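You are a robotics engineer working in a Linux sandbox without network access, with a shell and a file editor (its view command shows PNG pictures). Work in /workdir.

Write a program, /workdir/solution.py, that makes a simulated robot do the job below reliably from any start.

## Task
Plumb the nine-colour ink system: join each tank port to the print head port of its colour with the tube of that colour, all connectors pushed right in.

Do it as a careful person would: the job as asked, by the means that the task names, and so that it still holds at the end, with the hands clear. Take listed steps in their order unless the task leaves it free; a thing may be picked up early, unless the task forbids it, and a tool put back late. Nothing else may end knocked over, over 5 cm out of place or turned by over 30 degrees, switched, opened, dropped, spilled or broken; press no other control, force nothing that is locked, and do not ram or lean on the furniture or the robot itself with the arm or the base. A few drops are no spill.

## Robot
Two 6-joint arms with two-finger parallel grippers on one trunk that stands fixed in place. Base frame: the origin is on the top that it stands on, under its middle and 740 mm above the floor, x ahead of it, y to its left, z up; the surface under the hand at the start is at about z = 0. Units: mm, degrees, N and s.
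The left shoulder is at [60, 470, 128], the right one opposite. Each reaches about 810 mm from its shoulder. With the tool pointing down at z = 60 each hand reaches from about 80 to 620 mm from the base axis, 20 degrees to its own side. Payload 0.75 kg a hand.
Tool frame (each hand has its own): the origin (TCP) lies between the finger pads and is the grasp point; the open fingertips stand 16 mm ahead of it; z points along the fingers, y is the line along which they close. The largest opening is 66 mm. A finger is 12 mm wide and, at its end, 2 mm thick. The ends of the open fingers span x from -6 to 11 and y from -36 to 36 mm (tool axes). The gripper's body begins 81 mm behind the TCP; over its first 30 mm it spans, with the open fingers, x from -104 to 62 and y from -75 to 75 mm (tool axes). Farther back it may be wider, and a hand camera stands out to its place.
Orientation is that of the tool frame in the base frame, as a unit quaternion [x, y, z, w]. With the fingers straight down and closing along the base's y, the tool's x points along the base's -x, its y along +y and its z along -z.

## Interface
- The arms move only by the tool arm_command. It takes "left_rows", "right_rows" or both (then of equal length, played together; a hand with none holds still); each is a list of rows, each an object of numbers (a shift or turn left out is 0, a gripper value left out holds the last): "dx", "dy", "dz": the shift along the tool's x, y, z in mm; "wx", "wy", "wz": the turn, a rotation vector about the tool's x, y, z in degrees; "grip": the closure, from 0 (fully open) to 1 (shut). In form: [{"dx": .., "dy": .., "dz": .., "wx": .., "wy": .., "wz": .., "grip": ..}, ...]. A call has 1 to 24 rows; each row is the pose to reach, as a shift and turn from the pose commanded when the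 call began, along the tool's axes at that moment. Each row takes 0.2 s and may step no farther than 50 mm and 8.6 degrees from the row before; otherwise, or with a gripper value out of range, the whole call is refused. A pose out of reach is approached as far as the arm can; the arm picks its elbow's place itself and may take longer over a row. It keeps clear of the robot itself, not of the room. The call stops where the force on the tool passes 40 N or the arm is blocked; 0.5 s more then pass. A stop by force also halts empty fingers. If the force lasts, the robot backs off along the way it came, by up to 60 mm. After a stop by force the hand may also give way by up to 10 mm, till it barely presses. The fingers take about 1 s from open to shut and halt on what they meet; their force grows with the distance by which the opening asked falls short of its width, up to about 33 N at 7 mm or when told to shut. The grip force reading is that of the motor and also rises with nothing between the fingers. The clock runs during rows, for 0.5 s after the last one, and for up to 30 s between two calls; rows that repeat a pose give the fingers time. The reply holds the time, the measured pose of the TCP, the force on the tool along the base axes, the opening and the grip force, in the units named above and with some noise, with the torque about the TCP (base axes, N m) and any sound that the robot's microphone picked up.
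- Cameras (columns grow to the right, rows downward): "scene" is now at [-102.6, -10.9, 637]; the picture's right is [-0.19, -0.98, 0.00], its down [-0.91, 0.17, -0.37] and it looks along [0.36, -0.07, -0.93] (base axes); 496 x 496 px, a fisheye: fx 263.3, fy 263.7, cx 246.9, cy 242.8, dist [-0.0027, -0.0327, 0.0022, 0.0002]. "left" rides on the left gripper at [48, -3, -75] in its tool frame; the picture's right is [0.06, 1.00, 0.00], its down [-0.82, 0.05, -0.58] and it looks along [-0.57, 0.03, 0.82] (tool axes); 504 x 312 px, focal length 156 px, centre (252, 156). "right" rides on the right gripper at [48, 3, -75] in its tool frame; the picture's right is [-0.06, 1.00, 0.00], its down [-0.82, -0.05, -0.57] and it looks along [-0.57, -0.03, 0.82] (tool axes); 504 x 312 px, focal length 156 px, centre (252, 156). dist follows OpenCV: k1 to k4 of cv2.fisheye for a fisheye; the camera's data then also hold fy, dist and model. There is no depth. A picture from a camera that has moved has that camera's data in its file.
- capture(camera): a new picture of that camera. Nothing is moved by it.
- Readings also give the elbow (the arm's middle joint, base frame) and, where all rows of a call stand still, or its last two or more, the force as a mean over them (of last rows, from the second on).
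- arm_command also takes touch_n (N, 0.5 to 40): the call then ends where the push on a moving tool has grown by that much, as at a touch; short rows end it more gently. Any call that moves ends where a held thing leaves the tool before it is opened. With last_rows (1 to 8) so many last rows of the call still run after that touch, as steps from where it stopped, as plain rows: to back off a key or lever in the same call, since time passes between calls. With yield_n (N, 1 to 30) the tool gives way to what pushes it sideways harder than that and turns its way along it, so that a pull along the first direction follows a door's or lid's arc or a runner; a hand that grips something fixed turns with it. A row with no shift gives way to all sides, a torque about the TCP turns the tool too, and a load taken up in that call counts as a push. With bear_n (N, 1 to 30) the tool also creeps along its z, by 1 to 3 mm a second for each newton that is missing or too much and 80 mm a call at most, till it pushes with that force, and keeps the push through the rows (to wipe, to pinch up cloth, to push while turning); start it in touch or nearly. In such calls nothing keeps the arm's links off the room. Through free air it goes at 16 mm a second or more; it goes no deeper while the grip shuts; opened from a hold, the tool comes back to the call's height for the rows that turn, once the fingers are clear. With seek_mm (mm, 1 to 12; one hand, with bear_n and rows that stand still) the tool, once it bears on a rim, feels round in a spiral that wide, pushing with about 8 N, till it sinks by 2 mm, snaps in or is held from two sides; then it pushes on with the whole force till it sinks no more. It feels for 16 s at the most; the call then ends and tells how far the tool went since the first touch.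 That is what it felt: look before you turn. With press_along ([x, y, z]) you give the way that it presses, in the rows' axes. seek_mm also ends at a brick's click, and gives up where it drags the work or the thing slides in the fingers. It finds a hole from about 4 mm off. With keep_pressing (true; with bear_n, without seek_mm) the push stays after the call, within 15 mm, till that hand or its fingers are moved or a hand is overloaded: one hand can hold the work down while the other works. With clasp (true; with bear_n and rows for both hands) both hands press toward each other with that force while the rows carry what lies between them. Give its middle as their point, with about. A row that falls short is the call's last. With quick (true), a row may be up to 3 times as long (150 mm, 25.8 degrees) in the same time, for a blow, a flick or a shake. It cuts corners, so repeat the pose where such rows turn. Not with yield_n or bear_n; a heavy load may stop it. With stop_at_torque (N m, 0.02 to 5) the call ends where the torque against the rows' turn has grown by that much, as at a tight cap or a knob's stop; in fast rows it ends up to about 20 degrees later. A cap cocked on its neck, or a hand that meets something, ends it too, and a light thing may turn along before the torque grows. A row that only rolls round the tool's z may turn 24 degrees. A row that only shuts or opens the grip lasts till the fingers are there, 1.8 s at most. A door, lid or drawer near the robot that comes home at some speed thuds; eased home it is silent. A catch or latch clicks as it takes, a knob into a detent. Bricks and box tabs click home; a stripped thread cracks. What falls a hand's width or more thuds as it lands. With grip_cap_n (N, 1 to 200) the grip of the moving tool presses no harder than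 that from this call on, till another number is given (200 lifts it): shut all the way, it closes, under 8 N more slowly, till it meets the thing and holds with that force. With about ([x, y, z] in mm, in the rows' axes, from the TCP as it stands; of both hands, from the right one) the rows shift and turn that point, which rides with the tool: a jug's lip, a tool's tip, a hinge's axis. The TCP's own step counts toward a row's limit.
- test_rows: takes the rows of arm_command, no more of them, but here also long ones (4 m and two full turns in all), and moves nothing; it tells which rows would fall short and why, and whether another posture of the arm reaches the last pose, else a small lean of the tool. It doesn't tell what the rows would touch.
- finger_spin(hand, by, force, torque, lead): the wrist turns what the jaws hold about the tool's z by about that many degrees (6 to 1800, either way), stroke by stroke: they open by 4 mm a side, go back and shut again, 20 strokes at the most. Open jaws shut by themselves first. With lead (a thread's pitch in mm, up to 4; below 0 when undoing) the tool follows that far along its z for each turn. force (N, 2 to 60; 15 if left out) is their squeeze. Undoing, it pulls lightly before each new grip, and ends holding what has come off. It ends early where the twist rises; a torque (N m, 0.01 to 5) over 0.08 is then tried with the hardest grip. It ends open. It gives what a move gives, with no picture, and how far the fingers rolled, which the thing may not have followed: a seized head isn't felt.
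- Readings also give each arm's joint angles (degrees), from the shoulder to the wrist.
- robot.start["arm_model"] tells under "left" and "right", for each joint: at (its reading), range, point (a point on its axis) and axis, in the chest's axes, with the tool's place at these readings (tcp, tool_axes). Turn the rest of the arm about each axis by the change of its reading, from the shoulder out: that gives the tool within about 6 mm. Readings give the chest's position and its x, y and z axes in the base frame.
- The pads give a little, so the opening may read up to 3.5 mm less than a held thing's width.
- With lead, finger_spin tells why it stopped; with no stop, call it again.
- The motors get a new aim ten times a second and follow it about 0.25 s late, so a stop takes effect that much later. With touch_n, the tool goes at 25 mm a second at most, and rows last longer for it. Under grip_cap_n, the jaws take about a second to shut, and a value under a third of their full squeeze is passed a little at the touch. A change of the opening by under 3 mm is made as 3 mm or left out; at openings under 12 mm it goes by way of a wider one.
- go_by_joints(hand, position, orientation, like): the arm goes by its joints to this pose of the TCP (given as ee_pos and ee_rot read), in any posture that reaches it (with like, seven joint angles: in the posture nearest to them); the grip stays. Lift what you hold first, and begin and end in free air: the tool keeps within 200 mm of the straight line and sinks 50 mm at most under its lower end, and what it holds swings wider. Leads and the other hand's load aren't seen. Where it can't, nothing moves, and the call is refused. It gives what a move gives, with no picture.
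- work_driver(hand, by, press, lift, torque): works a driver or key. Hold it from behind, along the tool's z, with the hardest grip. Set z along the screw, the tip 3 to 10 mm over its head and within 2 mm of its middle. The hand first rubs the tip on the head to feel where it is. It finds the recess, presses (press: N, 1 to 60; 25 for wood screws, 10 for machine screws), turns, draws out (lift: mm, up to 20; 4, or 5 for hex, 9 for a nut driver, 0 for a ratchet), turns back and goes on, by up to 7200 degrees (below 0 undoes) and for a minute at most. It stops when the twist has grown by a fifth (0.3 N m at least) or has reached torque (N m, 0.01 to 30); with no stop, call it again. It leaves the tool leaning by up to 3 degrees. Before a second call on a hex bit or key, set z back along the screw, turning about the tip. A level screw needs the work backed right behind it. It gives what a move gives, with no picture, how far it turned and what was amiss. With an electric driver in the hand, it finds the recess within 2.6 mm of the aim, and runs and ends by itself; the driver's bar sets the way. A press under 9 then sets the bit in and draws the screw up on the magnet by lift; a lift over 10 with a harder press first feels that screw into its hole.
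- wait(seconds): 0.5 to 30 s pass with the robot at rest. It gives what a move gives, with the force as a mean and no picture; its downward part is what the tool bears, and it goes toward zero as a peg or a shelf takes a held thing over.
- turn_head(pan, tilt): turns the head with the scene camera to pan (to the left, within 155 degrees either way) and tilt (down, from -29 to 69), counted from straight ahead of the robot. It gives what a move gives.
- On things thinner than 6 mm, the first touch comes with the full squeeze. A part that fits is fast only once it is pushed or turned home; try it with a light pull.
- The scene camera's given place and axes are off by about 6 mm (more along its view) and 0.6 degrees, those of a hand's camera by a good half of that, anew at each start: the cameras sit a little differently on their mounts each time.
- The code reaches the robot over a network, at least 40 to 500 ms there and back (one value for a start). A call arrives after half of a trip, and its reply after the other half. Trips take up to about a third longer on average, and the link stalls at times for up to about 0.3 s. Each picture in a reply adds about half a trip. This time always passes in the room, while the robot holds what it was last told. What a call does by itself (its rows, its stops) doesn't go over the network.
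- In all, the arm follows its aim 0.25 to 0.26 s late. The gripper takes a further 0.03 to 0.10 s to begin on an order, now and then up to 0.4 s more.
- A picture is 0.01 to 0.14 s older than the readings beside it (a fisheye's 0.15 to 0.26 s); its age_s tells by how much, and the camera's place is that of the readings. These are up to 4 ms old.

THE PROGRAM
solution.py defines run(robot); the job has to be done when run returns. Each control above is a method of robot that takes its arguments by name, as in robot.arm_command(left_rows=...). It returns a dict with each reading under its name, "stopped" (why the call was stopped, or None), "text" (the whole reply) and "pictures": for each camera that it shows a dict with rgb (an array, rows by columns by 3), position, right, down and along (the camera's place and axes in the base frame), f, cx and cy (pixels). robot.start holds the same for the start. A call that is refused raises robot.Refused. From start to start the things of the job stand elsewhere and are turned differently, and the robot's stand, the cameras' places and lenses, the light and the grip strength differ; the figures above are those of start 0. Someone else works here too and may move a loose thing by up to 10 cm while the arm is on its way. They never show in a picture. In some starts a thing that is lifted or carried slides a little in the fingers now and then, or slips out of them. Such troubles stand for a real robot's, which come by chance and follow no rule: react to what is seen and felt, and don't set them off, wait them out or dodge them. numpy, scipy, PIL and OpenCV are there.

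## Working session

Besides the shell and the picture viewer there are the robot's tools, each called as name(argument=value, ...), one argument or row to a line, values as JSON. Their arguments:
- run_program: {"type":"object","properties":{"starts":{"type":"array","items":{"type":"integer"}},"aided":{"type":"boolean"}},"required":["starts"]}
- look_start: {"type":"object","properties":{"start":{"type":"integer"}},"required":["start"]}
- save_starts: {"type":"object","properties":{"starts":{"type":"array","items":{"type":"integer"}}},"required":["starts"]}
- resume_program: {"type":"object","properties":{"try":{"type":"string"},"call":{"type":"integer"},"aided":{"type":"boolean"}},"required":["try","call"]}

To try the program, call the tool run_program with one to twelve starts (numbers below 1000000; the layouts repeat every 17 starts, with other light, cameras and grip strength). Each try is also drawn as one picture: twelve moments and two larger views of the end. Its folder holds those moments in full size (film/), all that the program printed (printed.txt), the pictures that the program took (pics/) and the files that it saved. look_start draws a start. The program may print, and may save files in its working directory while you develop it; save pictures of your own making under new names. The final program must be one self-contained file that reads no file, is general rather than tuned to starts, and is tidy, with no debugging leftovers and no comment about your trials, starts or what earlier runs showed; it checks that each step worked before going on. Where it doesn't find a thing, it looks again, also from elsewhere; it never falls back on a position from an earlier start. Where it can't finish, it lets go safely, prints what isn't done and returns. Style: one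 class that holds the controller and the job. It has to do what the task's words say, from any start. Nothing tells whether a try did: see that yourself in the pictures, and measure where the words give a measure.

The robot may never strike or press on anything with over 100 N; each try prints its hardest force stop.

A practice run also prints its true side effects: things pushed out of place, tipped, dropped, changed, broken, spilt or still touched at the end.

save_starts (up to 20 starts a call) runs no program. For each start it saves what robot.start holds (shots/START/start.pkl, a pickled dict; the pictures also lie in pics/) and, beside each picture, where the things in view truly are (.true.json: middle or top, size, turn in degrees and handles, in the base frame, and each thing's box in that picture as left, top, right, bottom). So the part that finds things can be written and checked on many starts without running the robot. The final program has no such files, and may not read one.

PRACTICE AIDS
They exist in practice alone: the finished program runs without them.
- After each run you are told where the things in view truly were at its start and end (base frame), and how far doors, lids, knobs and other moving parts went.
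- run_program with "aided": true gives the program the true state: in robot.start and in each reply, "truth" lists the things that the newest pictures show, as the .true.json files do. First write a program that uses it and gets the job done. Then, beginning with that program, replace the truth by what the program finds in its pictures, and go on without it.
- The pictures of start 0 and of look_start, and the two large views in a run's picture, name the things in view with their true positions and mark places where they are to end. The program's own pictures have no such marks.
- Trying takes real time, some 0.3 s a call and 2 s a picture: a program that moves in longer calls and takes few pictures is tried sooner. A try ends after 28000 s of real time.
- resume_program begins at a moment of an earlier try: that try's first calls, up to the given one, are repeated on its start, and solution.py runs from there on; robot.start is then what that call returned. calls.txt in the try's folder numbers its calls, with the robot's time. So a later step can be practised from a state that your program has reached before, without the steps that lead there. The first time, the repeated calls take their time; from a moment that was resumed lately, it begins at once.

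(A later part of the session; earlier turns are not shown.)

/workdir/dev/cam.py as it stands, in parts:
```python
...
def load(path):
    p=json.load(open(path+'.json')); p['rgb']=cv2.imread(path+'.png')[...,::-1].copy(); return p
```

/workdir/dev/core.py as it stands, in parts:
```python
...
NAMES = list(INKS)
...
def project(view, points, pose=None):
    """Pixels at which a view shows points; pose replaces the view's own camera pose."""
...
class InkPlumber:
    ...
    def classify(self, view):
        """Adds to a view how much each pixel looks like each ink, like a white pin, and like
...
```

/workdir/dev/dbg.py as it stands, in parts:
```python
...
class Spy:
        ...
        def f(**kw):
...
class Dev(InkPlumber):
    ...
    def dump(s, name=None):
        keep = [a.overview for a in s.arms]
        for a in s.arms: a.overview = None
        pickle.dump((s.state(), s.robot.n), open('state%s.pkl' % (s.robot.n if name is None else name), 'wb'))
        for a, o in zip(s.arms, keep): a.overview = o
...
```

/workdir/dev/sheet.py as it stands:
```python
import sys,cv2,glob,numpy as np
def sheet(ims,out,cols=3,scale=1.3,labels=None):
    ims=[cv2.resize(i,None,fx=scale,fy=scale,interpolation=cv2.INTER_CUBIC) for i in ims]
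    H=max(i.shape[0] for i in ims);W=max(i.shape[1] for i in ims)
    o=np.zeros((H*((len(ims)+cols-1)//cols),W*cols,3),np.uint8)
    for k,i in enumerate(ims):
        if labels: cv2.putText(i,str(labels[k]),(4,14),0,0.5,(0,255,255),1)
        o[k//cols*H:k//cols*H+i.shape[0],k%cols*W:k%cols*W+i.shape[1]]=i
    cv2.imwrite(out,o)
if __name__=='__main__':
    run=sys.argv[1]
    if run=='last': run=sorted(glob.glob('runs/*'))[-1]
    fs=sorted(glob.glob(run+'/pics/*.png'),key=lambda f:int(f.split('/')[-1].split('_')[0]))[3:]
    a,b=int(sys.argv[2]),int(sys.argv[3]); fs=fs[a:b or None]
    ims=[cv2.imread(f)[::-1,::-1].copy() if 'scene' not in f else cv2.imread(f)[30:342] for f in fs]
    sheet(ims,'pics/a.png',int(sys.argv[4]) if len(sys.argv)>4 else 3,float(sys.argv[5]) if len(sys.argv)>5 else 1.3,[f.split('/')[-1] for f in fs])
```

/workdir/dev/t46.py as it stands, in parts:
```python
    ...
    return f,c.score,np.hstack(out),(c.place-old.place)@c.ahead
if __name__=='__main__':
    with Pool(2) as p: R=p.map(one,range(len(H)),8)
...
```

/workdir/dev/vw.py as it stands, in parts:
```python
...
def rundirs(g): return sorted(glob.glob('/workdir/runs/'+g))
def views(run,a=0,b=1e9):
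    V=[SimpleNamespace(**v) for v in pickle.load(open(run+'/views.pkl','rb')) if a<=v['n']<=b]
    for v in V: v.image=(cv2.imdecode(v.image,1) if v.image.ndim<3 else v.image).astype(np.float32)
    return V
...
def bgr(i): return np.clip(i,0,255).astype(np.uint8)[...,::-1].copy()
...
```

View /workdir/runs/028_start41/film.png

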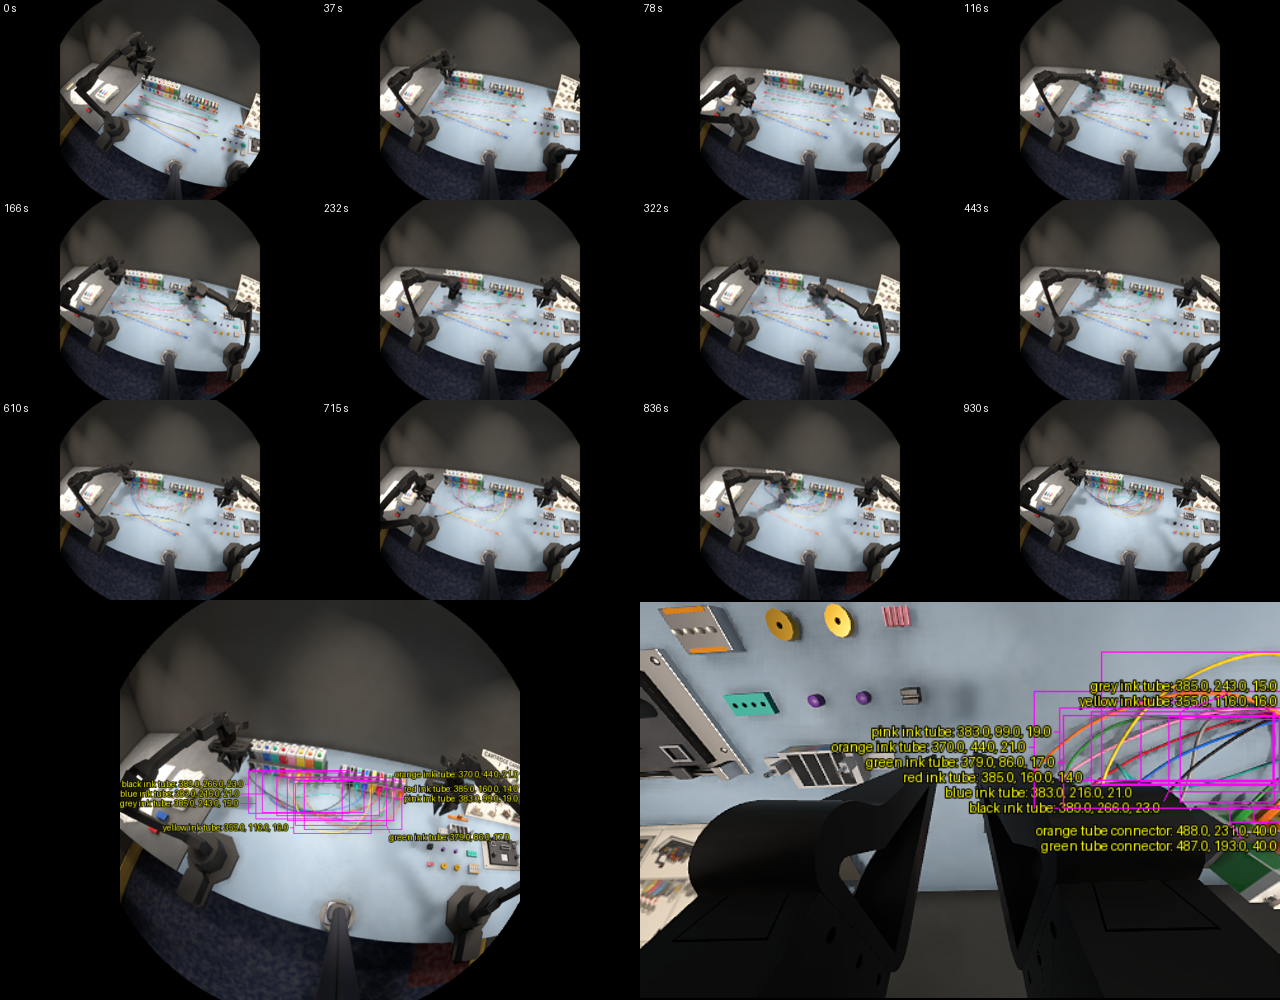

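```bash
cd /workdir/dev; python3 s.py '028_start22' | cut -c1-2500 | sed -n 6,8p; python3 s.py '028_start30' | tail -1; cat vw.py hv.py zv.py; ls *.py | tr '\n' ' '
```

```text
435 R grey @441(0.64 325 -247 -65) PITCH-30 t-0.4 h(0.8 -0. -1.1) felt-9.7 !455 its connector sits badly in the fingers! @465(0.71 362 -248 -64) t-0.1 h(6.9 -0. -2.4) felt-2.7 h(7.5 0.1 -0.8) tap1.2 p11:1.7 h(3.2 0.3 -1.) felt-2.5 h(6.3 0.1 -1.) tap1.3 p11:4.4 h(-0.1 0.1 -2.8) tap2.2 p11:14.8 h(-2.7 -0.2 -5.5) tap1.5 p11:16.9 !539 its pin does not go into the port! @553(0.20 331 -249 -87) @561(0.32 332 -248 -88) @569(0.19 330 -244 -91) look(0.02 332 -246 -93) 577:shift 42 [332.7 -202.6 -55.8] [0, 0] -0.2 [300. -260.] 579:tube [328.2 -205.7 -40.8] 0.52 t0.1 w2.6 look(0.42 307 -257 -72) look(-0.69 409 -84 159) @595(0.63 306 -261 -72) t-0.0 h(-0.2 1. 0.6) tap-6.1 p11:-5.9 h(1.2 -0.1 -1.3) felt-4.8 h(0.6 0.1 0.1) tap0.1 p11:0.5 h(-0.2 3.2 0.2) !634 its connector sits badly in the fingers! 642:reseat grey 0.0
645 R black @651(1.26 208 -154 -116) g[0,-12,0] st(1.0 -8) d-8:1.9 t1.9/2.2 h(-3.8 -0.2 -3.5) tap-1.7 p11:1.5 h(-7.1 0.3 1.8) felt-0.8 h(-4.1 -0.1 -4.1) nohole tap1.9 p11:4.3 h(-4.5 -0.1 -0.4) tap1.8 p11:3.7 h(-7.1 -0.1 0.4) !707 its connector sits badly in the fingers! @717(1.34 282 -173 -70) t0.1 h(-2.7 0.2 0.7) tap0.1 p11:3.6 h(-2.8 0.2 1.1) felt-1.1 h(-3.6 0.3 2.3) tap0.6 p11:3.2 p27:5.9 h(-1.1 0.4 1.8) tap3.2 p11:6.2 p27:12.4 h(0.9 0.3 1.2) nohole tap1.3 p11:19.9 !788 its pin does not go into the port! @798(1.52 323 -171 -64) PITCH+23 t0.5 h(-3. -0.1 -0.6) felt-2.5 h(-4.1 0.2 0.9) tap0.8 p11:5.5 SNAP15:10.3
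944 L orange @953(1.43 231 459 89) g[0,6,0] t2.3/2.7 h(1. 0.4 1.3) tap1.1 p11:1.6 h(1.1 0.4 1.2) felt-5.1 h(-0.6 0.4 6.1) tap2.3 p11:4.7 h(0.5 0.4 2.9) tap1.6 p11:6.2 p27:7.9 h(-3.2 0.3 5.5) tap1.3 p11:5. p27:5.5 !1024 its pin does not go into the port! @1034(1.42 336 459 71) t2.4 h(1. 0.2 0.3) tap1.9 p11:6.8 SNAP19:12.1
430 L grey 434:covered look(0.53 245 550 -123) look(0.13 262 254 -77) look(-0.27 527 587 171) look(-0.28 200 469 -9) look(-0.14 96 372 -41) look(0.37 376 291 92) look(0.41 271 124 -90) 462:shift 98 [382. 181.8 93.9] [0, 0] 0.3 [340. 340.] 464:tube [382. 181.8 93.9] 0.59 t0.3 w2.3 @478(1.41 405 266 -15) PITCH+10 st(2.9 0) t2.3 h(-7.2 0.1 -6.2) felt-12.0 !491 its connector sits badly in the fingers! @502(0.22 354 410 137) 510:shift 42 [393.5 385. 133.] [180, 0] -0.4 [340. 360.] 512:tube [392.1 383.6 136.] 0.70 t-0.1 w0.0 !517 the fingers missed its tube! @529(0.65 353 412 141) st(1.1 8) d8:0.2 t0.2/0.4 h(7.9 0.2 -1.6) felt-2.4 h(3.8 0.2 -0.5) tap-3.9 p11:-2.6 h(11. 0. -0.8) felt4.1 h(10.6 0.3 0.2) !578 its connector sits badly in the fingers! 586:reseat grey 0.0
import sys,pickle,glob; sys.path.insert(0,'/workdir/dev')
from core import *
from sheet import sheet
np.set_printoptions(precision=1,suppress=True,linewidth=220)
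def rundirs(g): return sorted(glob.glob('/workdir/runs/'+g))
def views(run,a=0,b=1e9):
    V=[SimpleNamespace(**v) for v in pickle.load(open(run+'/views.pkl','rb')) if a<=v['n']<=b]
    for v in V: v.image=(cv2.imdecode(v.image,1) if v.image.ndim<3 else v.image).astype(np.float32)
    return V
def plumber(run):
    d=InkPlumber.__new__(InkPlumber)
    for f in sorted(glob.glob(run+'/state*.pkl'),key=lambda f:-int(f.split('state')[-1][:-4] or 1e6)):
        try: vars(d).update(pickle.load(open(f,'rb'))[0]); return d
        except EOFError: pass
def ortho(v,x0,x1,y0,y1,z=7,s=1):
    X,Y=np.meshgrid(np.arange(x1,x0,-1/s),np.arange(y1,y0,-1/s),indexing='ij')
    return sample(v.image,project(v,np.dstack([X,Y,X*0+z])))
def bgr(i): return np.clip(i,0,255).astype(np.uint8)[...,::-1].copy()
def up(v): return bgr(v.image[::-1,::-1] if v.arm else v.image[60:372])

def recs(run):
    f=open(run+'/rec.pkl','rb'); R=[]
    while True:
        try: R.append(SimpleNamespace(**pickle.load(f)))
        except EOFError: return R
def bare(s=0):
    return InkPlumber(SimpleNamespace(start=pickle.load(open('/workdir/shots/%d/start.pkl'%s,'rb'))))
from vw import *
# hv.py glob a b cols scale : zoomed fingertips with the held model drawn
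ims=[];L=[]
a,b=int(sys.argv[2]),int(sys.argv[3]); S=float(sys.argv[5]); only=sys.argv[6] if len(sys.argv)>6 else ''
for run in rundirs(sys.argv[1]):
  d=plumber(run)
  for v in views(run,a,b):
    if not(v.arm and a<=v.n<=b and v.by!='look_down' and v.stage): continue
    if only=='m' and not hasattr(v,'held'): continue
    x0,x1,y0,y1=217,287,108,200
    im=v.image[y0:y1,x0:x1]; im=255*(im/np.percentile(im,99.8)).clip(0,1)**.7
    im=cv2.resize(bgr(im),None,fx=S,fy=S,interpolation=cv2.INTER_CUBIC)
    def dot(P,c):
        for p in project(v,P): cv2.circle(im,tuple(np.rint(((p-[x0,y0]+.5)*S-.5)*4).astype(int)),4,c,-1,cv2.LINE_AA,2)
    an=np.linspace(0,2*np.pi,12,endpoint=False); c=np.c_[0*an,np.cos(an),np.sin(an)]
    if hasattr(v,'held'):
        p,R=d.true_chain(v.arm,v.q)[:2]
        dot(p+d.held_points(v.held,np.r_[c*6.7-[15,0,0],[[12.3,0,4.3]]])@R.T,(0,0,255)); dot(p+d.held_points(v.held,[[18,0,0]])@R.T,(255,0,255))
    if hasattr(v,'port'): dot(v.port[0]+(c*3.5)@v.port[1].T,(0,255,255))
    ims.append(im[::-1,::-1].copy()); L.append('%s:%d'%(run.split('start')[1],v.n))
sheet(ims,'/workdir/pics/a.png',int(sys.argv[4]),1,L)
from vw import *
# zv.py run a b cols [by] : zoom between the fingers
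ims=[];L=[]
for run in rundirs(sys.argv[1]):
  for v in views(run,int(sys.argv[2]),int(sys.argv[3])):
    if not v.arm or (len(sys.argv)>5 and v.by not in sys.argv[5].split(',')): continue
    im=v.image[95:215,212:292]; im=255*(im/np.percentile(im,99.8)).clip(0,1)**.7
    ims.append(cv2.resize(bgr(im),None,fx=2.2,fy=2.2,interpolation=cv2.INTER_CUBIC)[::-1,::-1].copy()); L.append('%s:%d'%(run.split('start')[1],v.n))
sheet(ims,'/workdir/pics/a.png',int(sys.argv[4]),1,L)
base.py build.py cal0.py cal1.py cam.py core.py cv.py dbg.py e1.py e10.py e11.py e12.py e2.py e3.py e4.py e5.py e6.py e7.py e8.py e9.py ed.py edit1.py fit1.py fit2.py full.py fv.py hv.py jid.py kin.py lib.py ov.py s.py sheet.py slim.py sv.py t1.py t10.py t11.py t12.py t13.py t14.py t15.py t16.py t17.py t18.py t19.py t2.py t20.py t21.py t22.py t23.py t24.py t25.py t26.py t27.py t28.py t29.py t3.py t30.py t31.py t32.py t33.py t34.py t35.py t36.py t37.py t38.py t39.py t4.py t40.py t41.py t42.py t43.py t44.py t45.py t46.py t47.py t48.py t5.py t6.py t7.py t8.py t9.py vw.py zv.py 
```

```bash
cd /workdir/dev; python3 zv.py 028_start22 281 645 9 hover,take_aim
```

```text
(no output)
```

View /workdir/pics/a.png

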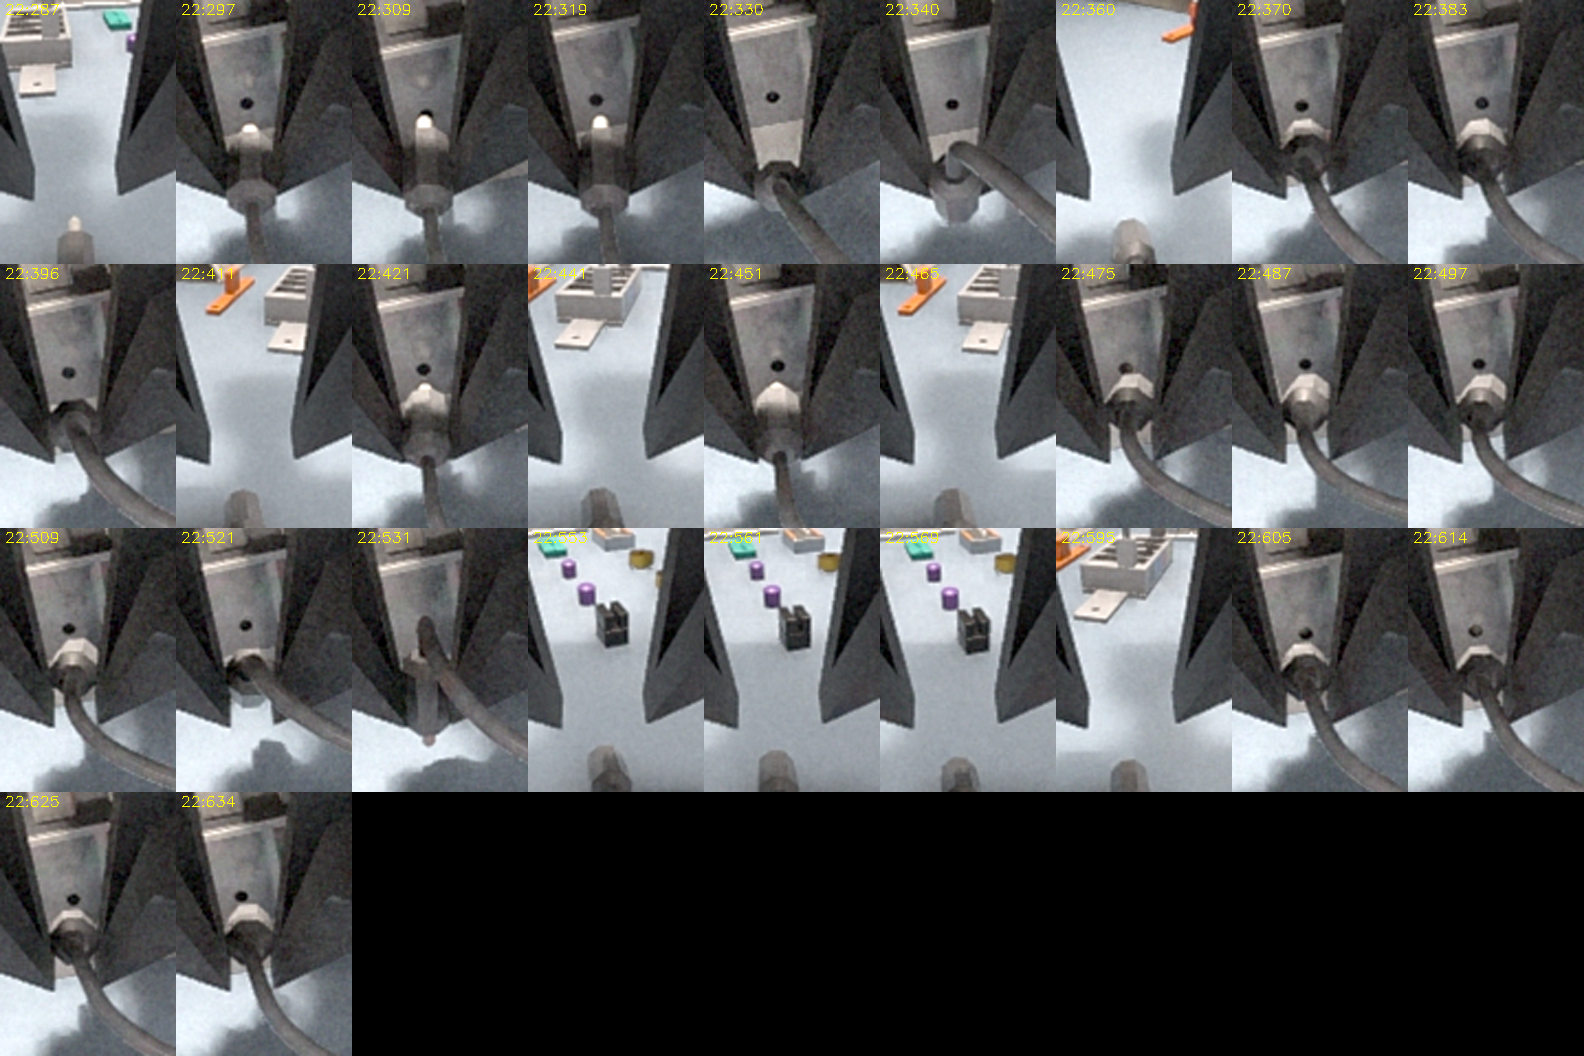

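```bash
cd /workdir/runs/028_start22; awk '/^#286 /,/^#331 /' notes.txt | grep -v '^#' | cut -c1-220; grep -h "closed" notes.txt | head -20
```

```text
    right at [ 364.5 -242.6   60.4] err [-0.4 -1.   2.2] [ 0.1 -0.   0.1] F [1.7 1.4 3.2] w 23.8 way [ 1  1  1 -1 -1  1] trim [0. 0. 0.]
> 287 found 30 1.28 364 -247 -93
> 287 outline [-0.7 -0.3  0.6 -1.8]
> 287 steps [ 0.  0.  1. -8.]
    right at [ 363.8 -240.3   39.9] err [-0.4 -0.7 -0.1] [ 0.2 -0.1  0.1] F [0.9 1.5 2.4] w 16.8 way [ 1  1  1 -1 -1  1] trim [0. 0. 0.]
    right at [ 364.9 -239.3   26.8] err [ 0.7  0.2 -0.3] [ 0.2 -0.   0.1] F [1.1 0.4 3. ] w 16.8 way [ 1  1  1 -1 -1  1] trim [0.4 0.7 0.1]
    right at [ 364.2 -239.8   18.2] err [ 0.1 -0.2  2.6] [ 0.1 -0.1  0.2] F [1.6 3.2 8.6] w 16.8 way [ 1  1  1 -1 -1  1] trim [-0.   0.6  0.3]
> 290 down 0 -0.1
> 292 closed table -0.1 0.3 11.9 33.1
    right at [ 363.5 -239.8   97.2] err [-0.7 -0.3  2.2] [-0.   0.  -0.1] F [ 0.3 -0.5 -4.6] w 11.9 way [ 1 -1 -1  1  1 -1] trim [-0.   0.6  0.3]
    right at [437.5  28.6  52.2] err [ 0.6 -1.3  0.8] [ 0.1 -0.   0. ] F [0.6 1.4 1.9] w 11.9 way [-1  1  1 -1 -1  1] trim [0. 0. 0.]
    right at [446.1  29.1  51.4] err [ 0.3 -0.7  0. ] [-0.1  0.1 -0. ] F [ -7.4 -11.7  -0.3] w 11.9 way [-1  1 -1  1  1 -1] trim [0. 0. 0.]
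    right at [453.1  29.7  51.7] err [-1.8 -0.   0.3] [0.  0.2 0.1] F [ -8.5 -11.5  -0.6] w 11.9 way [-1  1 -1  1  1 -1] trim [-0.3  0.7 -0. ]
    sight 42 [ 0.8 -0.5 -0.8 -0.1 -0.2 -0.2] [ -0.2   0.3  -0.4  -2.7   2.4   2.1   0.1  -0.3   0.    0.    0.2   0.2  -0.   -0.7   0.7  -0.2  -0.6 -21.6  -0.7  -0.7]
> 297 held [-2.8 -0.4 -0.2 -0.9  0.3] [103 122]
> 297 hole [ 0.2 -0.4] 0.62
    right at [463.2  29.7  51. ] err [-0.8 -0.5 -0.2] [0.1 0.2 0.2] F [-7.7 -9.4 -0.1] w 11.9 way [-1  1 -1 -1  1 -1] trim [ 0.8  0.7 -0.2]
    right at [467.7  30.5  50.9] err [ 0.2  0.4 -0.3] [-0.   0.1  0.2] F [-10.  -13.4  -0.8] w 11.9 way [-1  1 -1  1  1 -1] trim [ 1.2  1.  -0.1]
> 299 before [-3.8  0.4 -0.3]
    right at [471.1  30.9  51.9] err [-2.4  0.8  0.8] [-0.2  0.5 -0.1] F [-14.9 -18.6   1.1] w 11.9 way [-1  1 -1  1  1 -1] trim [1.1 0.8 0.1]
> 300 tap [-0.5  0.7  0.6] [-14.9 -18.6   1.1]
> 301 push 6 [ 2.2  0.7 -2.7] [0.1 9.8 6.5] False
> 302 push 11 [ 3.6 -0.  -2.5] [-22.8 -11.6  -0.9] False
> 303 push 15 [ 3.8 -0.1 -2.5] [-21.4  -5.3   2.3] False
> 304 push 19 [ 4.  -0.5 -2.5] [-31.9 -13.1  -0.8] False
> 305 push 23 [ 4.1 -0.4 -2.5] [-35.1 -14.7   0.3] False
    right at [446.9  28.9  54.5] err [-1.6 -1.5  3.4] [-0.1  0.1  0.1] F [ 9.3 13.7 -2.2] w 11.9 way [ 1 -1  1 -1 -1  1] trim [-0.3  0.7 -0. ]
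    right at [457.4  30.4  53.7] err [-0.1  0.1  2.6] [0.2 0.1 0.1] F [ -8.7 -11.3   0.1] w 11.9 way [-1  1 -1  1  1 -1] trim [-0.3  0.7 -0. ]
    sight 39 [ 0.3 -0.1 -0.5 -0.1 -0.2 -0.1] [ -0.2   0.3  -0.3  -2.7   2.4   2.1   0.   -0.2   0.    0.    0.2   0.2  -0.   -0.7   0.7  -0.1  -0.5 -21.7  -0.8  -0.7]
> 309 held [-7.3 -0.5  5.   0.7  0.1] [120 122]
> 309 hole [-0.9  0.7] 0.32
    right at [464.8  30.3  58. ] err [ 0.4  0.3 -0.2] [0.2 0.  0. ] F [ -9.9 -12.2  -1.7] w 11.9 way [-1  1 -1  1  1 -1] trim [-0.2  0.7 -1.6]
    right at [466.7  29.9  58.1] err [-0.6 -0.1 -0.1] [0.  0.  0.1] F [ -9.  -12.9  -1.1] w 11.9 way [-1  1 -1  1  1 -1] trim [-0.4  0.5 -1.4]
> 311 feel -9.0 [-9.6 -0.1 10.9] [ -9.  -12.9  -1.1]
    right at [468.5  29.9  57.8] err [-0.3 -0.1 -0.4] [ 0.1  0.1 -0. ] F [-1.2 -1.3  0.4] w 11.9 way [-1  1 -1  1  1 -1] trim [-0.4  0.5 -1.4]
> 312 feel -7.5 [-7.8 -0.1 10.6] [-1.2 -1.3  0.4]
    right at [468.6  29.7  56.7] err [-1.7 -0.2 -1.5] [-0.1  0.2  0.1] F [ -7.9 -12.   -0.8] w 11.9 way [-1  1 -1  1  1 -1] trim [-0.4  0.5 -1.4]
> 313 feel -6.0 [-7.8 -0.3  9.4] [ -7.9 -12.   -0.8]
    right at [470.5  30.5  55.7] err [-1.4  0.6 -2.4] [0.  0.1 0.1] F [ -9.8 -13.3  -0.7] w 11.9 way [-1  1 -1  1  1 -1] trim [-0.4  0.5 -1.4]
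> 314 feel -4.5 [-5.9  0.6  8.5] [ -9.8 -13.3  -0.7]
    right at [470.9  31.1  55.7] err [-2.4  1.2 -2.5] [0.1 0.2 0.1] F [-11.4 -12.9  -1.2] w 11.9 way [-1  1 -1  1  1 -1] trim [-0.4  0.5 -1.4]
> 315 feel -3.0 [-5.4  1.2  8.5] [-11.4 -12.9  -1.2]
    right at [448.5  30.3  48.5] err [ 0.6  0.  -3.7] [-0.2  0.3  0.1] F [ 9.  13.6 -0.5] w 11.9 way [ 1 -1  1 -1 -1  1] trim [-0.4  0.5 -1.4]
> 316 felt -5.4
    right at [449.4  30.5  47.2] err [-0.3  0.9 -3.6] [ 0.1 -0.2 -0.1] F [2.  2.5 1. ] w 11.9 way [-1  1 -1  1 -1 -1] trim [-0.4  0.5 -1.4]
    right at [454.7  29.3  49.5] err [-1.9 -0.2 -1.3] [-0.1 -0.1 -0.2] F [ -8.  -11.4  -1.3] w 11.9 way [-1  1 -1  1  1 -1] trim [-0.4  0.5 -1.4]
    sight 38 [ 0.8 -0.5 -0.8 -0.2 -0.4 -0.2] [ -0.2   0.3  -0.4  -2.7   2.5   2.1   0.1  -0.3   0.    0.    0.2   0.2  -0.   -0.7   0.7  -0.2  -0.6 -21.5  -0.6  -0.7]
> 319 held [-5.2 -0.3  0.4 10.   0.9] [ 81 111]
> 319 hole [ 0.1 -0.5] 0.60
    right at [463.7  29.9  51.6] err [ 0.9  0.4 -1.5] [ 0.   0.1 -0.1] F [ -9.6 -11.2  -0.5] w 11.9 way [-1  1 -1  1  1 -1] trim [ 0.7  0.6 -0.7]
    right at [466.2  30.5  53. ] err [-0.1  1.1 -0.1] [ 0.   0.1 -0.2] F [-10.4 -13.2  -1.9] w 11.9 way [-1  1 -1  1  1 -1] trim [0.2 0.4 0.2]
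> 321 before [-4.2  1.  -0.1]
    right at [467.9  29.2  52.3] err [ 0.1 -0.2 -0.7] [ 0.   0.1 -0.1] F [-10.1 -11.7  -1.6] w 11.9 way [-1  1 -1  1  1 -1] trim [ 0.3 -0.2  0.3]
> 322 before [-2.4 -0.3 -0.8]
    right at [471.7  30.6  52.1] err [-0.6  1.2 -1. ] [ 0.1  0.1 -0.1] F [-10.4 -12.8  -1.2] w 11.9 way [-1  1 -1  1  1 -1] trim [ 0.2 -0.1  0.7]
> 323 tap [ 1.3  1.2 -1. ] [-10.4 -12.8  -1.2]
> 324 push 6 [ 3.5  0.7 -0.3] [-15.9 -12.5  -0.6] False
> 325 push 11 [ 7.3  2.7 -3.5] [-14.6  -4.2  -4.9] False
> 326 TEXT stopped in row 4 (right hand): the force on the tool passed its limit at 40 N (the readings are from after the stop); the commanded pose is now the measured one
> 326 push 15 [14.   1.7 12.8] [ 4.5  6.4 -0.9] False
    right at [448.7  29.9  53.4] err [1.3 0.2 0.4] [-0.1 -0.4  0.1] F [11.1 14.2 -0.1] w 11.9 way [ 1 -1  1 -1 -1  1] trim [-0.3  0.7 -0. ]
    right at [456.9  29.4  52.3] err [ 0.6 -0.2 -0.7] [-0.1  0.2 -0.2] F [ -9.7 -13.9  -1.1] w 11.9 way [-1  1 -1  1  1 -1] trim [-0.3  0.7 -0. ]
    sight 40 [ 0.3 -0.7 -0.5 -0.1 -0.3 -0.2] [ -0.2   0.6  -0.5  -2.7   2.5   2.1   0.2  -0.2   0.    0.1   0.2   0.2  -0.   -0.7   0.8  -0.4  -0.6 -21.   -0.1  -0.7]
> 330 held [-3.7 -0.1  0.2  2.2 -0.5] [16 65]
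> 330 hole [ 0.3 -0.3] 0.61
> 71 closed table 0.3 0.5 12.5 33.1
> 98 closed table 3.2 4.8 12.5 33.0
> 126 closed table -0.2 0.2 11.9 33.1
> 154 closed table 2.5 2.5 12.2 33.5
> 182 closed table -0.4 0.5 11.9 32.7
> 210 closed table 2.1 2.2 11.9 32.9
> 238 closed table 2.2 2.2 11.9 32.8
> 266 closed table -0.1 0.3 11.9 32.5
> 292 closed table -0.1 0.3 11.9 33.1
> 365 closed table 0.1 1.0 11.9 33.2
> 416 closed table -0.3 -0.3 12.2 33.0
> 446 closed table -0.4 -0.4 11.9 32.5
> 470 closed table -0.1 0.3 11.6 33.2
> 584 closed table 0.1 0.5 2.6 32.8
> 600 closed table -0.0 0.4 11.6 33.3
> 657 closed table 1.9 2.2 12.2 32.8
> 722 closed table 0.1 0.4 11.9 32.8
> 803 closed table 0.5 0.4 11.9 32.8
> 843 closed table 0.0 0.4 11.9 32.8
> 874 closed table 2.2 2.3 11.9 33.4
```

```bash
cd /workdir/dev; python3 s.py '028_start22' full | cut -c1-200; python3 s.py '028_start45' full | cut -c1-200
```

```text
   pre 22 row [(4.47, '123456780'), (4.92, '012345678'), (4.6, '801234567')]
   pre 47 row [(4.23, '032648571'), (4.65, '103264857'), (4.33, '710326485')]
   pre 59 plan 1.45 0.08
## 028_start22 done 18 clean 14 snap depth 
59 R teal @65(1.48 455 -126 -91) g[0,18,0] t0.3/0.5 h(-1.8 -0.1 -1.) tap0.5 p11:4.3 SNAP15:9.3
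87 L teal @93(1.48 467 461 93) g[-8,-24,0] t3.2/4.8 h(-0.9 0.2 0.4) tap1.6 p11:6.1 SNAP19:11.5
115 R red @121(1.48 408 -172 -89) t-0.2 h(-2. -0.1 -1.7) tap0.4 p11:4.1 SNAP19:10.
143 L red @149(1.46 405 403 90) t2.5 h(0.9 0.3 0.8) tap1.5 p11:6.7 SNAP19:12.2
170 R green @176(1.38 356 -168 -91) st(1.0 -8) d-8:-0.4 t-0.4/0.5 h(-2.1 0.1 0.1) tap0.5 p11:4.6 SNAP19:9.3
199 L green @205(1.41 359 366 85) t2.1 h(4. 0.4 4.) tap1.5 p11:5.5 SNAP19:11.9
227 L pink @233(1.49 334 395 83) t2.2 h(0.9 0.4 2.) tap1.8 p11:6.3 SNAP19:11.3
255 R pink @261(1.43 326 -195 -86) t-0.1 h(-2.8 -0.2 -0.9) tap0.3 p11:4.9 SNAP15:9.6
281 R grey @287(1.28 364 -247 -93) t-0.1 h(-2.8 -0.2 -0.9) tap-0.5 p11:3.6 h(-7.3 5. 0.7) felt-5.4 h(-5.2 0.4 10.) tap1.3 p11:7.3 <326 stopped in row 4 (right hand): the force on the tool passed its l
435 R grey @441(0.64 325 -247 -65) PITCH-30 t-0.4 h(0.8 -0. -1.1) felt-9.7 !455 its connector sits badly in the fingers! @465(0.71 362 -248 -64) t-0.1 h(6.9 -0. -2.4) felt-2.7 h(7.5 0.1 -0.8) tap1.2 p
645 R black @651(1.26 208 -154 -116) g[0,-12,0] st(1.0 -8) d-8:1.9 t1.9/2.2 h(-3.8 -0.2 -3.5) tap-1.7 p11:1.5 h(-7.1 0.3 1.8) felt-0.8 h(-4.1 -0.1 -4.1) nohole tap1.9 p11:4.3 h(-4.5 -0.1 -0.4) tap1.8 
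832 R yellow @838(1.47 232 -251 -80) t0.0 h(-2.2 -0.2 -2.5) tap-0.6 p11:3.5 SNAP19:9.8
860 L yellow @868(1.49 178 320 102) t2.2 h(1.6 0.3 0.6) tap2.2 p11:6.1 SNAP19:13.
890 L blue @896(1.52 334 481 79) t2.5 h(4.2 0.3 0.9) tap1.8 p11:6.3 SNAP19:12.4
918 R blue @924(1.44 231 -82 -113) g[8,0,0] t0.5/1.6 h(-2.8 -0.2 -1.6) tap-0.5 p11:4.2 SNAP15:9.1
944 L orange @953(1.43 231 459 89) g[0,6,0] t2.3/2.7 h(1. 0.4 1.3) tap1.1 p11:1.6 h(1.1 0.4 1.2) felt-5.1 h(-0.6 0.4 6.1) tap2.3 p11:4.7 h(0.5 0.4 2.9) tap1.6 p11:6.2 p27:7.9 h(-3.2 0.3 5.5) tap1.3 p1
1057 R orange @1063(0.98 193 -154 -130) g[0,-24,0] st(1.0 -8) d-8:-0.2 t-0.2/0.5 h(2.5 0.1 -0.8) tap0.2 p11:3.2 h(0.2 -0. -1.4) felt-3.7 h(-0.9 0.3 0.7) tap0.5 p11:4.1 SNAP27:16.4
1111 L black @1118(1.52 278 414 93) t2.4 h(2.1 0.3 1.) tap1.6 p11:5.7 SNAP19:11.
1141 L grey 1145:covered 1149:shift 42 [385. 198.2 76.5] [0, 0] 2.3 [280. 280.] 1151:tube [382. 198.9 70.5] 0.14 !1151 its tube is not where it was! 1158:covered 1162:shift 106 [371.9 133.8 77.4] [0, 
1196 R grey 1202:covered @1214(0.71 347 -123 -98) PITCH-31 st(1.0 -8) d-8:3.1 t3.6/3.2 h(-5.4 -0.2 -10.2) felt-6.8 !1233 its connector sits badly in the fingers! @1243(0.68 277 -101 -80) PITCH-18 t1.7
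1366 R grey @1372(1.35 275 -93 -91) t0.2 h(-2. -0.2 -1.3) tap-0.8 p11:5.2 SNAP15:9.5
   pre 22 row [(4.36, '123456780'), (4.83, '012345678'), (4.51, '801234567')]
   pre 47 row [(4.62, '032648571'), (5.05, '103264857'), (4.65, '710326485')]
   pre 89 plan 1.68 0.16
## 028_start45 done 18 clean 15 snap depth 
89 L teal @95(1.50 441 408 88) g[0,-18,0] t1.4/1.9 h(-2.5 0.2 0.1) tap1. p11:5.1 SNAP19:10.1
116 R teal @122(1.52 453 -168 -91) g[0,18,0] t-0.1/0.0 h(-1.1 -0.1 -1.1) tap-0.1 p11:4.2 SNAP19:9.8
145 R red @151(1.45 429 -105 -88) g[0,6,0] t-0.3/-0.5 h(1.2 -0. -0.7) tap0.6 p11:5.1 SNAP15:9.3
172 L red @178(1.49 426 403 84) g[0,-6,0] t1.1/0.8 h(0.7 0.2 0.2) tap1.2 p11:4.1 SNAP19:10.6
200 R grey @206(1.55 379 -202 -91) t-0.2 h(-1.2 -0.1 -1.1) tap-0.6 p11:4. SNAP15:9.7
226 L green @232(1.49 350 469 90) t1.6 h(-2.4 0.3 0.9) tap0.6 p11:4.8 SNAP23:10.5
254 R green @260(1.47 377 -203 -79) t-0.6 h(1. 0. -0.1) tap-0.1 p11:5. SNAP19:10.5
281 L pink @287(1.45 328 355 86) t1.7 h(-1.8 0.4 4.3) felt0.2 h(-1.4 0.4 1.1) tap0.4 p11:0.5 h(-1.9 0.5 3.7) felt-0.0 h(-2.4 0.4 3.) tap1.1 p11:4.4 p27:7.2 SNAP31:12.4
350 L grey @356(1.44 379 415 93) PITCH-11 t1.8 h(-0. -0.1 -3.4) felt4.7 h(-5. -0.2 -1.6) !383 its connector sits badly in the fingers! @393(1.48 336 427 82) t1.8 h(-2.4 0.1 0.6) tap1.3 p11:5.7 SNAP19:
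414 R pink @420(1.40 317 -216 -85) t-0.3 h(0.6 0.1 -0.6) tap-0.1 p11:4.4 SNAP19:10.2
441 R black @447(1.14 291 -159 -90) t-0.5 h(0.7 -0.1 -0.2) tap-0.5 p11:3.8 h(0.7 0.4 4.9) felt-0.9 h(0.2 0.5 6.2) nohole tap0.2 p11:5.2 SNAP19:10.4
496 L black @503(1.54 297 444 84) t1.8 h(-1.5 0.1 -0.5) tap2. p11:5.4 SNAP19:11.3
525 R blue @531(1.47 239 -221 -88) t-0.4 h(0.5 -0.1 -1.2) tap0.3 p11:4.7 SNAP15:9.2
553 L orange @562(1.48 248 443 78) g[0,6,0] t1.9/2.2 h(-1.8 0.1 -0.1) tap1.7 p11:6. SNAP19:12.
587 L blue @594(1.44 213 353 88) t2.4 h(-2.4 0.2 0.2) tap0.9 p11:4.8 SNAP19:11.
616 R orange @623(1.44 139 -145 -95) g[0,-6,0] t-0.9/-0.8 h(1.5 0. -0.8) tap1.4 p11:4.6 SNAP19:10.3
646 R yellow @653(1.53 205 -122 -92) t-0.7 h(0.8 0.1 -0.4) tap-0.4 p11:4.2 SNAP19:9.6
676 L yellow @683(1.50 185 376 102) t2.4 h(-2.3 0.1 -0.3) tap1.3 p11:6.4 SNAP15:11.6
```

```bash
cd /workdir/dev; cat > t49.py <<'E'
from vw import *
import re
# collect hover views of the given runs
H=[]
for run in rundirs(sys.argv[1]):
    V=[SimpleNamespace(**v) for v in pickle.load(open(run+'/views.pkl','rb'))]
    notes={}
    for l in open(run+'/notes.txt'):
        w=l.split()
        if len(w)>2 and w[0]=='>' and w[2] in('outline','felt'): notes[int(w[1]),w[2]]=[float(x) for x in re.findall(r'-?[\d.]+',l)[1:]]
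    for i,v in enumerate(V):
        if v.by=='hover' and (v.n,'outline') in notes:
            nx=V[i+1] if i+1<len(V) and hasattr(V[i+1],'held') else None
            felt=[x[0] for (n,k),x in notes.items() if k=='felt' and nx and nx.n<n<nx.n+16]
            H.append(dict(vars(v),run=run,outline=notes[v.n,'outline'],next=nx and nx.held,nimg=nx and nx.image,felt=felt[0] if felt else None))
pickle.dump(H,open(sys.argv[2],'wb')); print(len(H))
E
python3 t49.py '028*' hover28.pkl
cat > t50.py <<'E'
from vw import *
H=pickle.load(open('hover28.pkl','rb'))
class P(InkPlumber):
    def __init__(s): s.random=np.random.default_rng(0)
angles = (np.arange(8) + .5) * np.pi / 4
rims = np.array([[along, radius * np.cos(angle), radius * np.sin(angle)] for along, radius in ((17.5, 2.1), (6.5, 2.1), (6.5, 6.1), (-17, 6.1)) for angle in angles])
def tile(h,c,f,K=2):
    v=SimpleNamespace(**h); v.image=cv2.imdecode(v.image,1).astype(np.float32); p=P(); p.classify(v)
    corner=np.int32(project(v,c.place))-45
    pts=rims@Rotation.from_euler('ZY',[c.yaw+f[2],-f[3]],degrees=True).as_matrix().T+c.place+np.array(f[:2])@[c.ahead,c.aside]; pts[:,2]+=.8-pts[:,2].min()
    o=np.int32(16*(project(v,pts)-corner))
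    cut=lambda i: cv2.getRectSubPix(i.astype(np.float32),(91,91),(corner+45.).tolist())
    im=cut(v.image); im=bgr(255*(im/np.percentile(im,99.8)).clip(0,1)**.7); out=[]
    for j,k in enumerate((im,im,bgr(255*cut(v.inks[...,[v.ink,v.ink,-1]])))):
        k=cv2.resize(k,None,fx=K,fy=K,interpolation=cv2.INTER_CUBIC)
        if j: cv2.polylines(k,[cv2.convexHull(x)*K+8*(K-1) for x in np.split(o,2)],True,(0,255,0),1,cv2.LINE_AA,4)
        out.append(k[::-1,::-1][:,30*K:-30*K])
    if v.nimg is not None:
        n=cv2.imdecode(v.nimg,1)[109:200,237:267].astype(np.float32); n=bgr(255*(n/np.percentile(n,99.8)).clip(0,1)**.7); out.append(cv2.resize(n,None,fx=K,fy=K,interpolation=cv2.INTER_CUBIC)[::-1,::-1])
    else: out.append(out[0][:,:1].repeat(30*K,1)*0)
    return np.hstack(out)
if __name__=='__main__':
    S=[h for h in H if abs(h['outline'][3])>7 or (h['felt'] is not None and abs(h['felt'])>5)]
    sheet([tile(h,h['found'][-1][1],h['outline']) for h in S],'/workdir/pics/a.png',6,1,['%s:%d %s p%+d f%s'%(h['run'].split('start')[1],h['n'],NAMES[h['ink']],h['outline'][3],h['felt']) for h in S])
    for ink in (0,1,2):
        X=np.array([h['outline']+[h['next'].change[0]] for h in H if min(h['ink'],2)==ink and h['next']]); print(ink,len(X)); print(np.percentile(X,[5,25,50,75,95],0))
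E
python3 t50.py
```

```text
240
0 26
[[-3.4 -0.8 -1.9 -2.9 -3. ]
 [-2.  -0.2 -0.7 -0.9 -1.5]
 [-0.9  0.1  0.  -0.3 -0.2]
 [-0.5  0.2  0.5  0.3  0.9]
 [-0.2  0.5  1.1  4.5  2.5]]
1 41
[[-11.8  -0.5  -4.  -30.3  -7.2]
 [ -2.7  -0.2  -1.2  -4.4  -2.5]
 [ -1.1   0.   -0.1  -2.9  -1.2]
 [  0.1   0.2   0.6  -0.5   0.3]
 [  1.6   0.7   2.9   4.5   2.1]]
2 170
[[-2.2 -0.5 -1.9 -4.  -2.8]
 [-1.4 -0.2 -1.  -1.9 -1.8]
 [-0.8  0.   0.  -0.4 -0.7]
 [-0.4  0.2  0.8  1.1  0.6]
 [-0.   0.5  1.8  3.4  2.2]]
```

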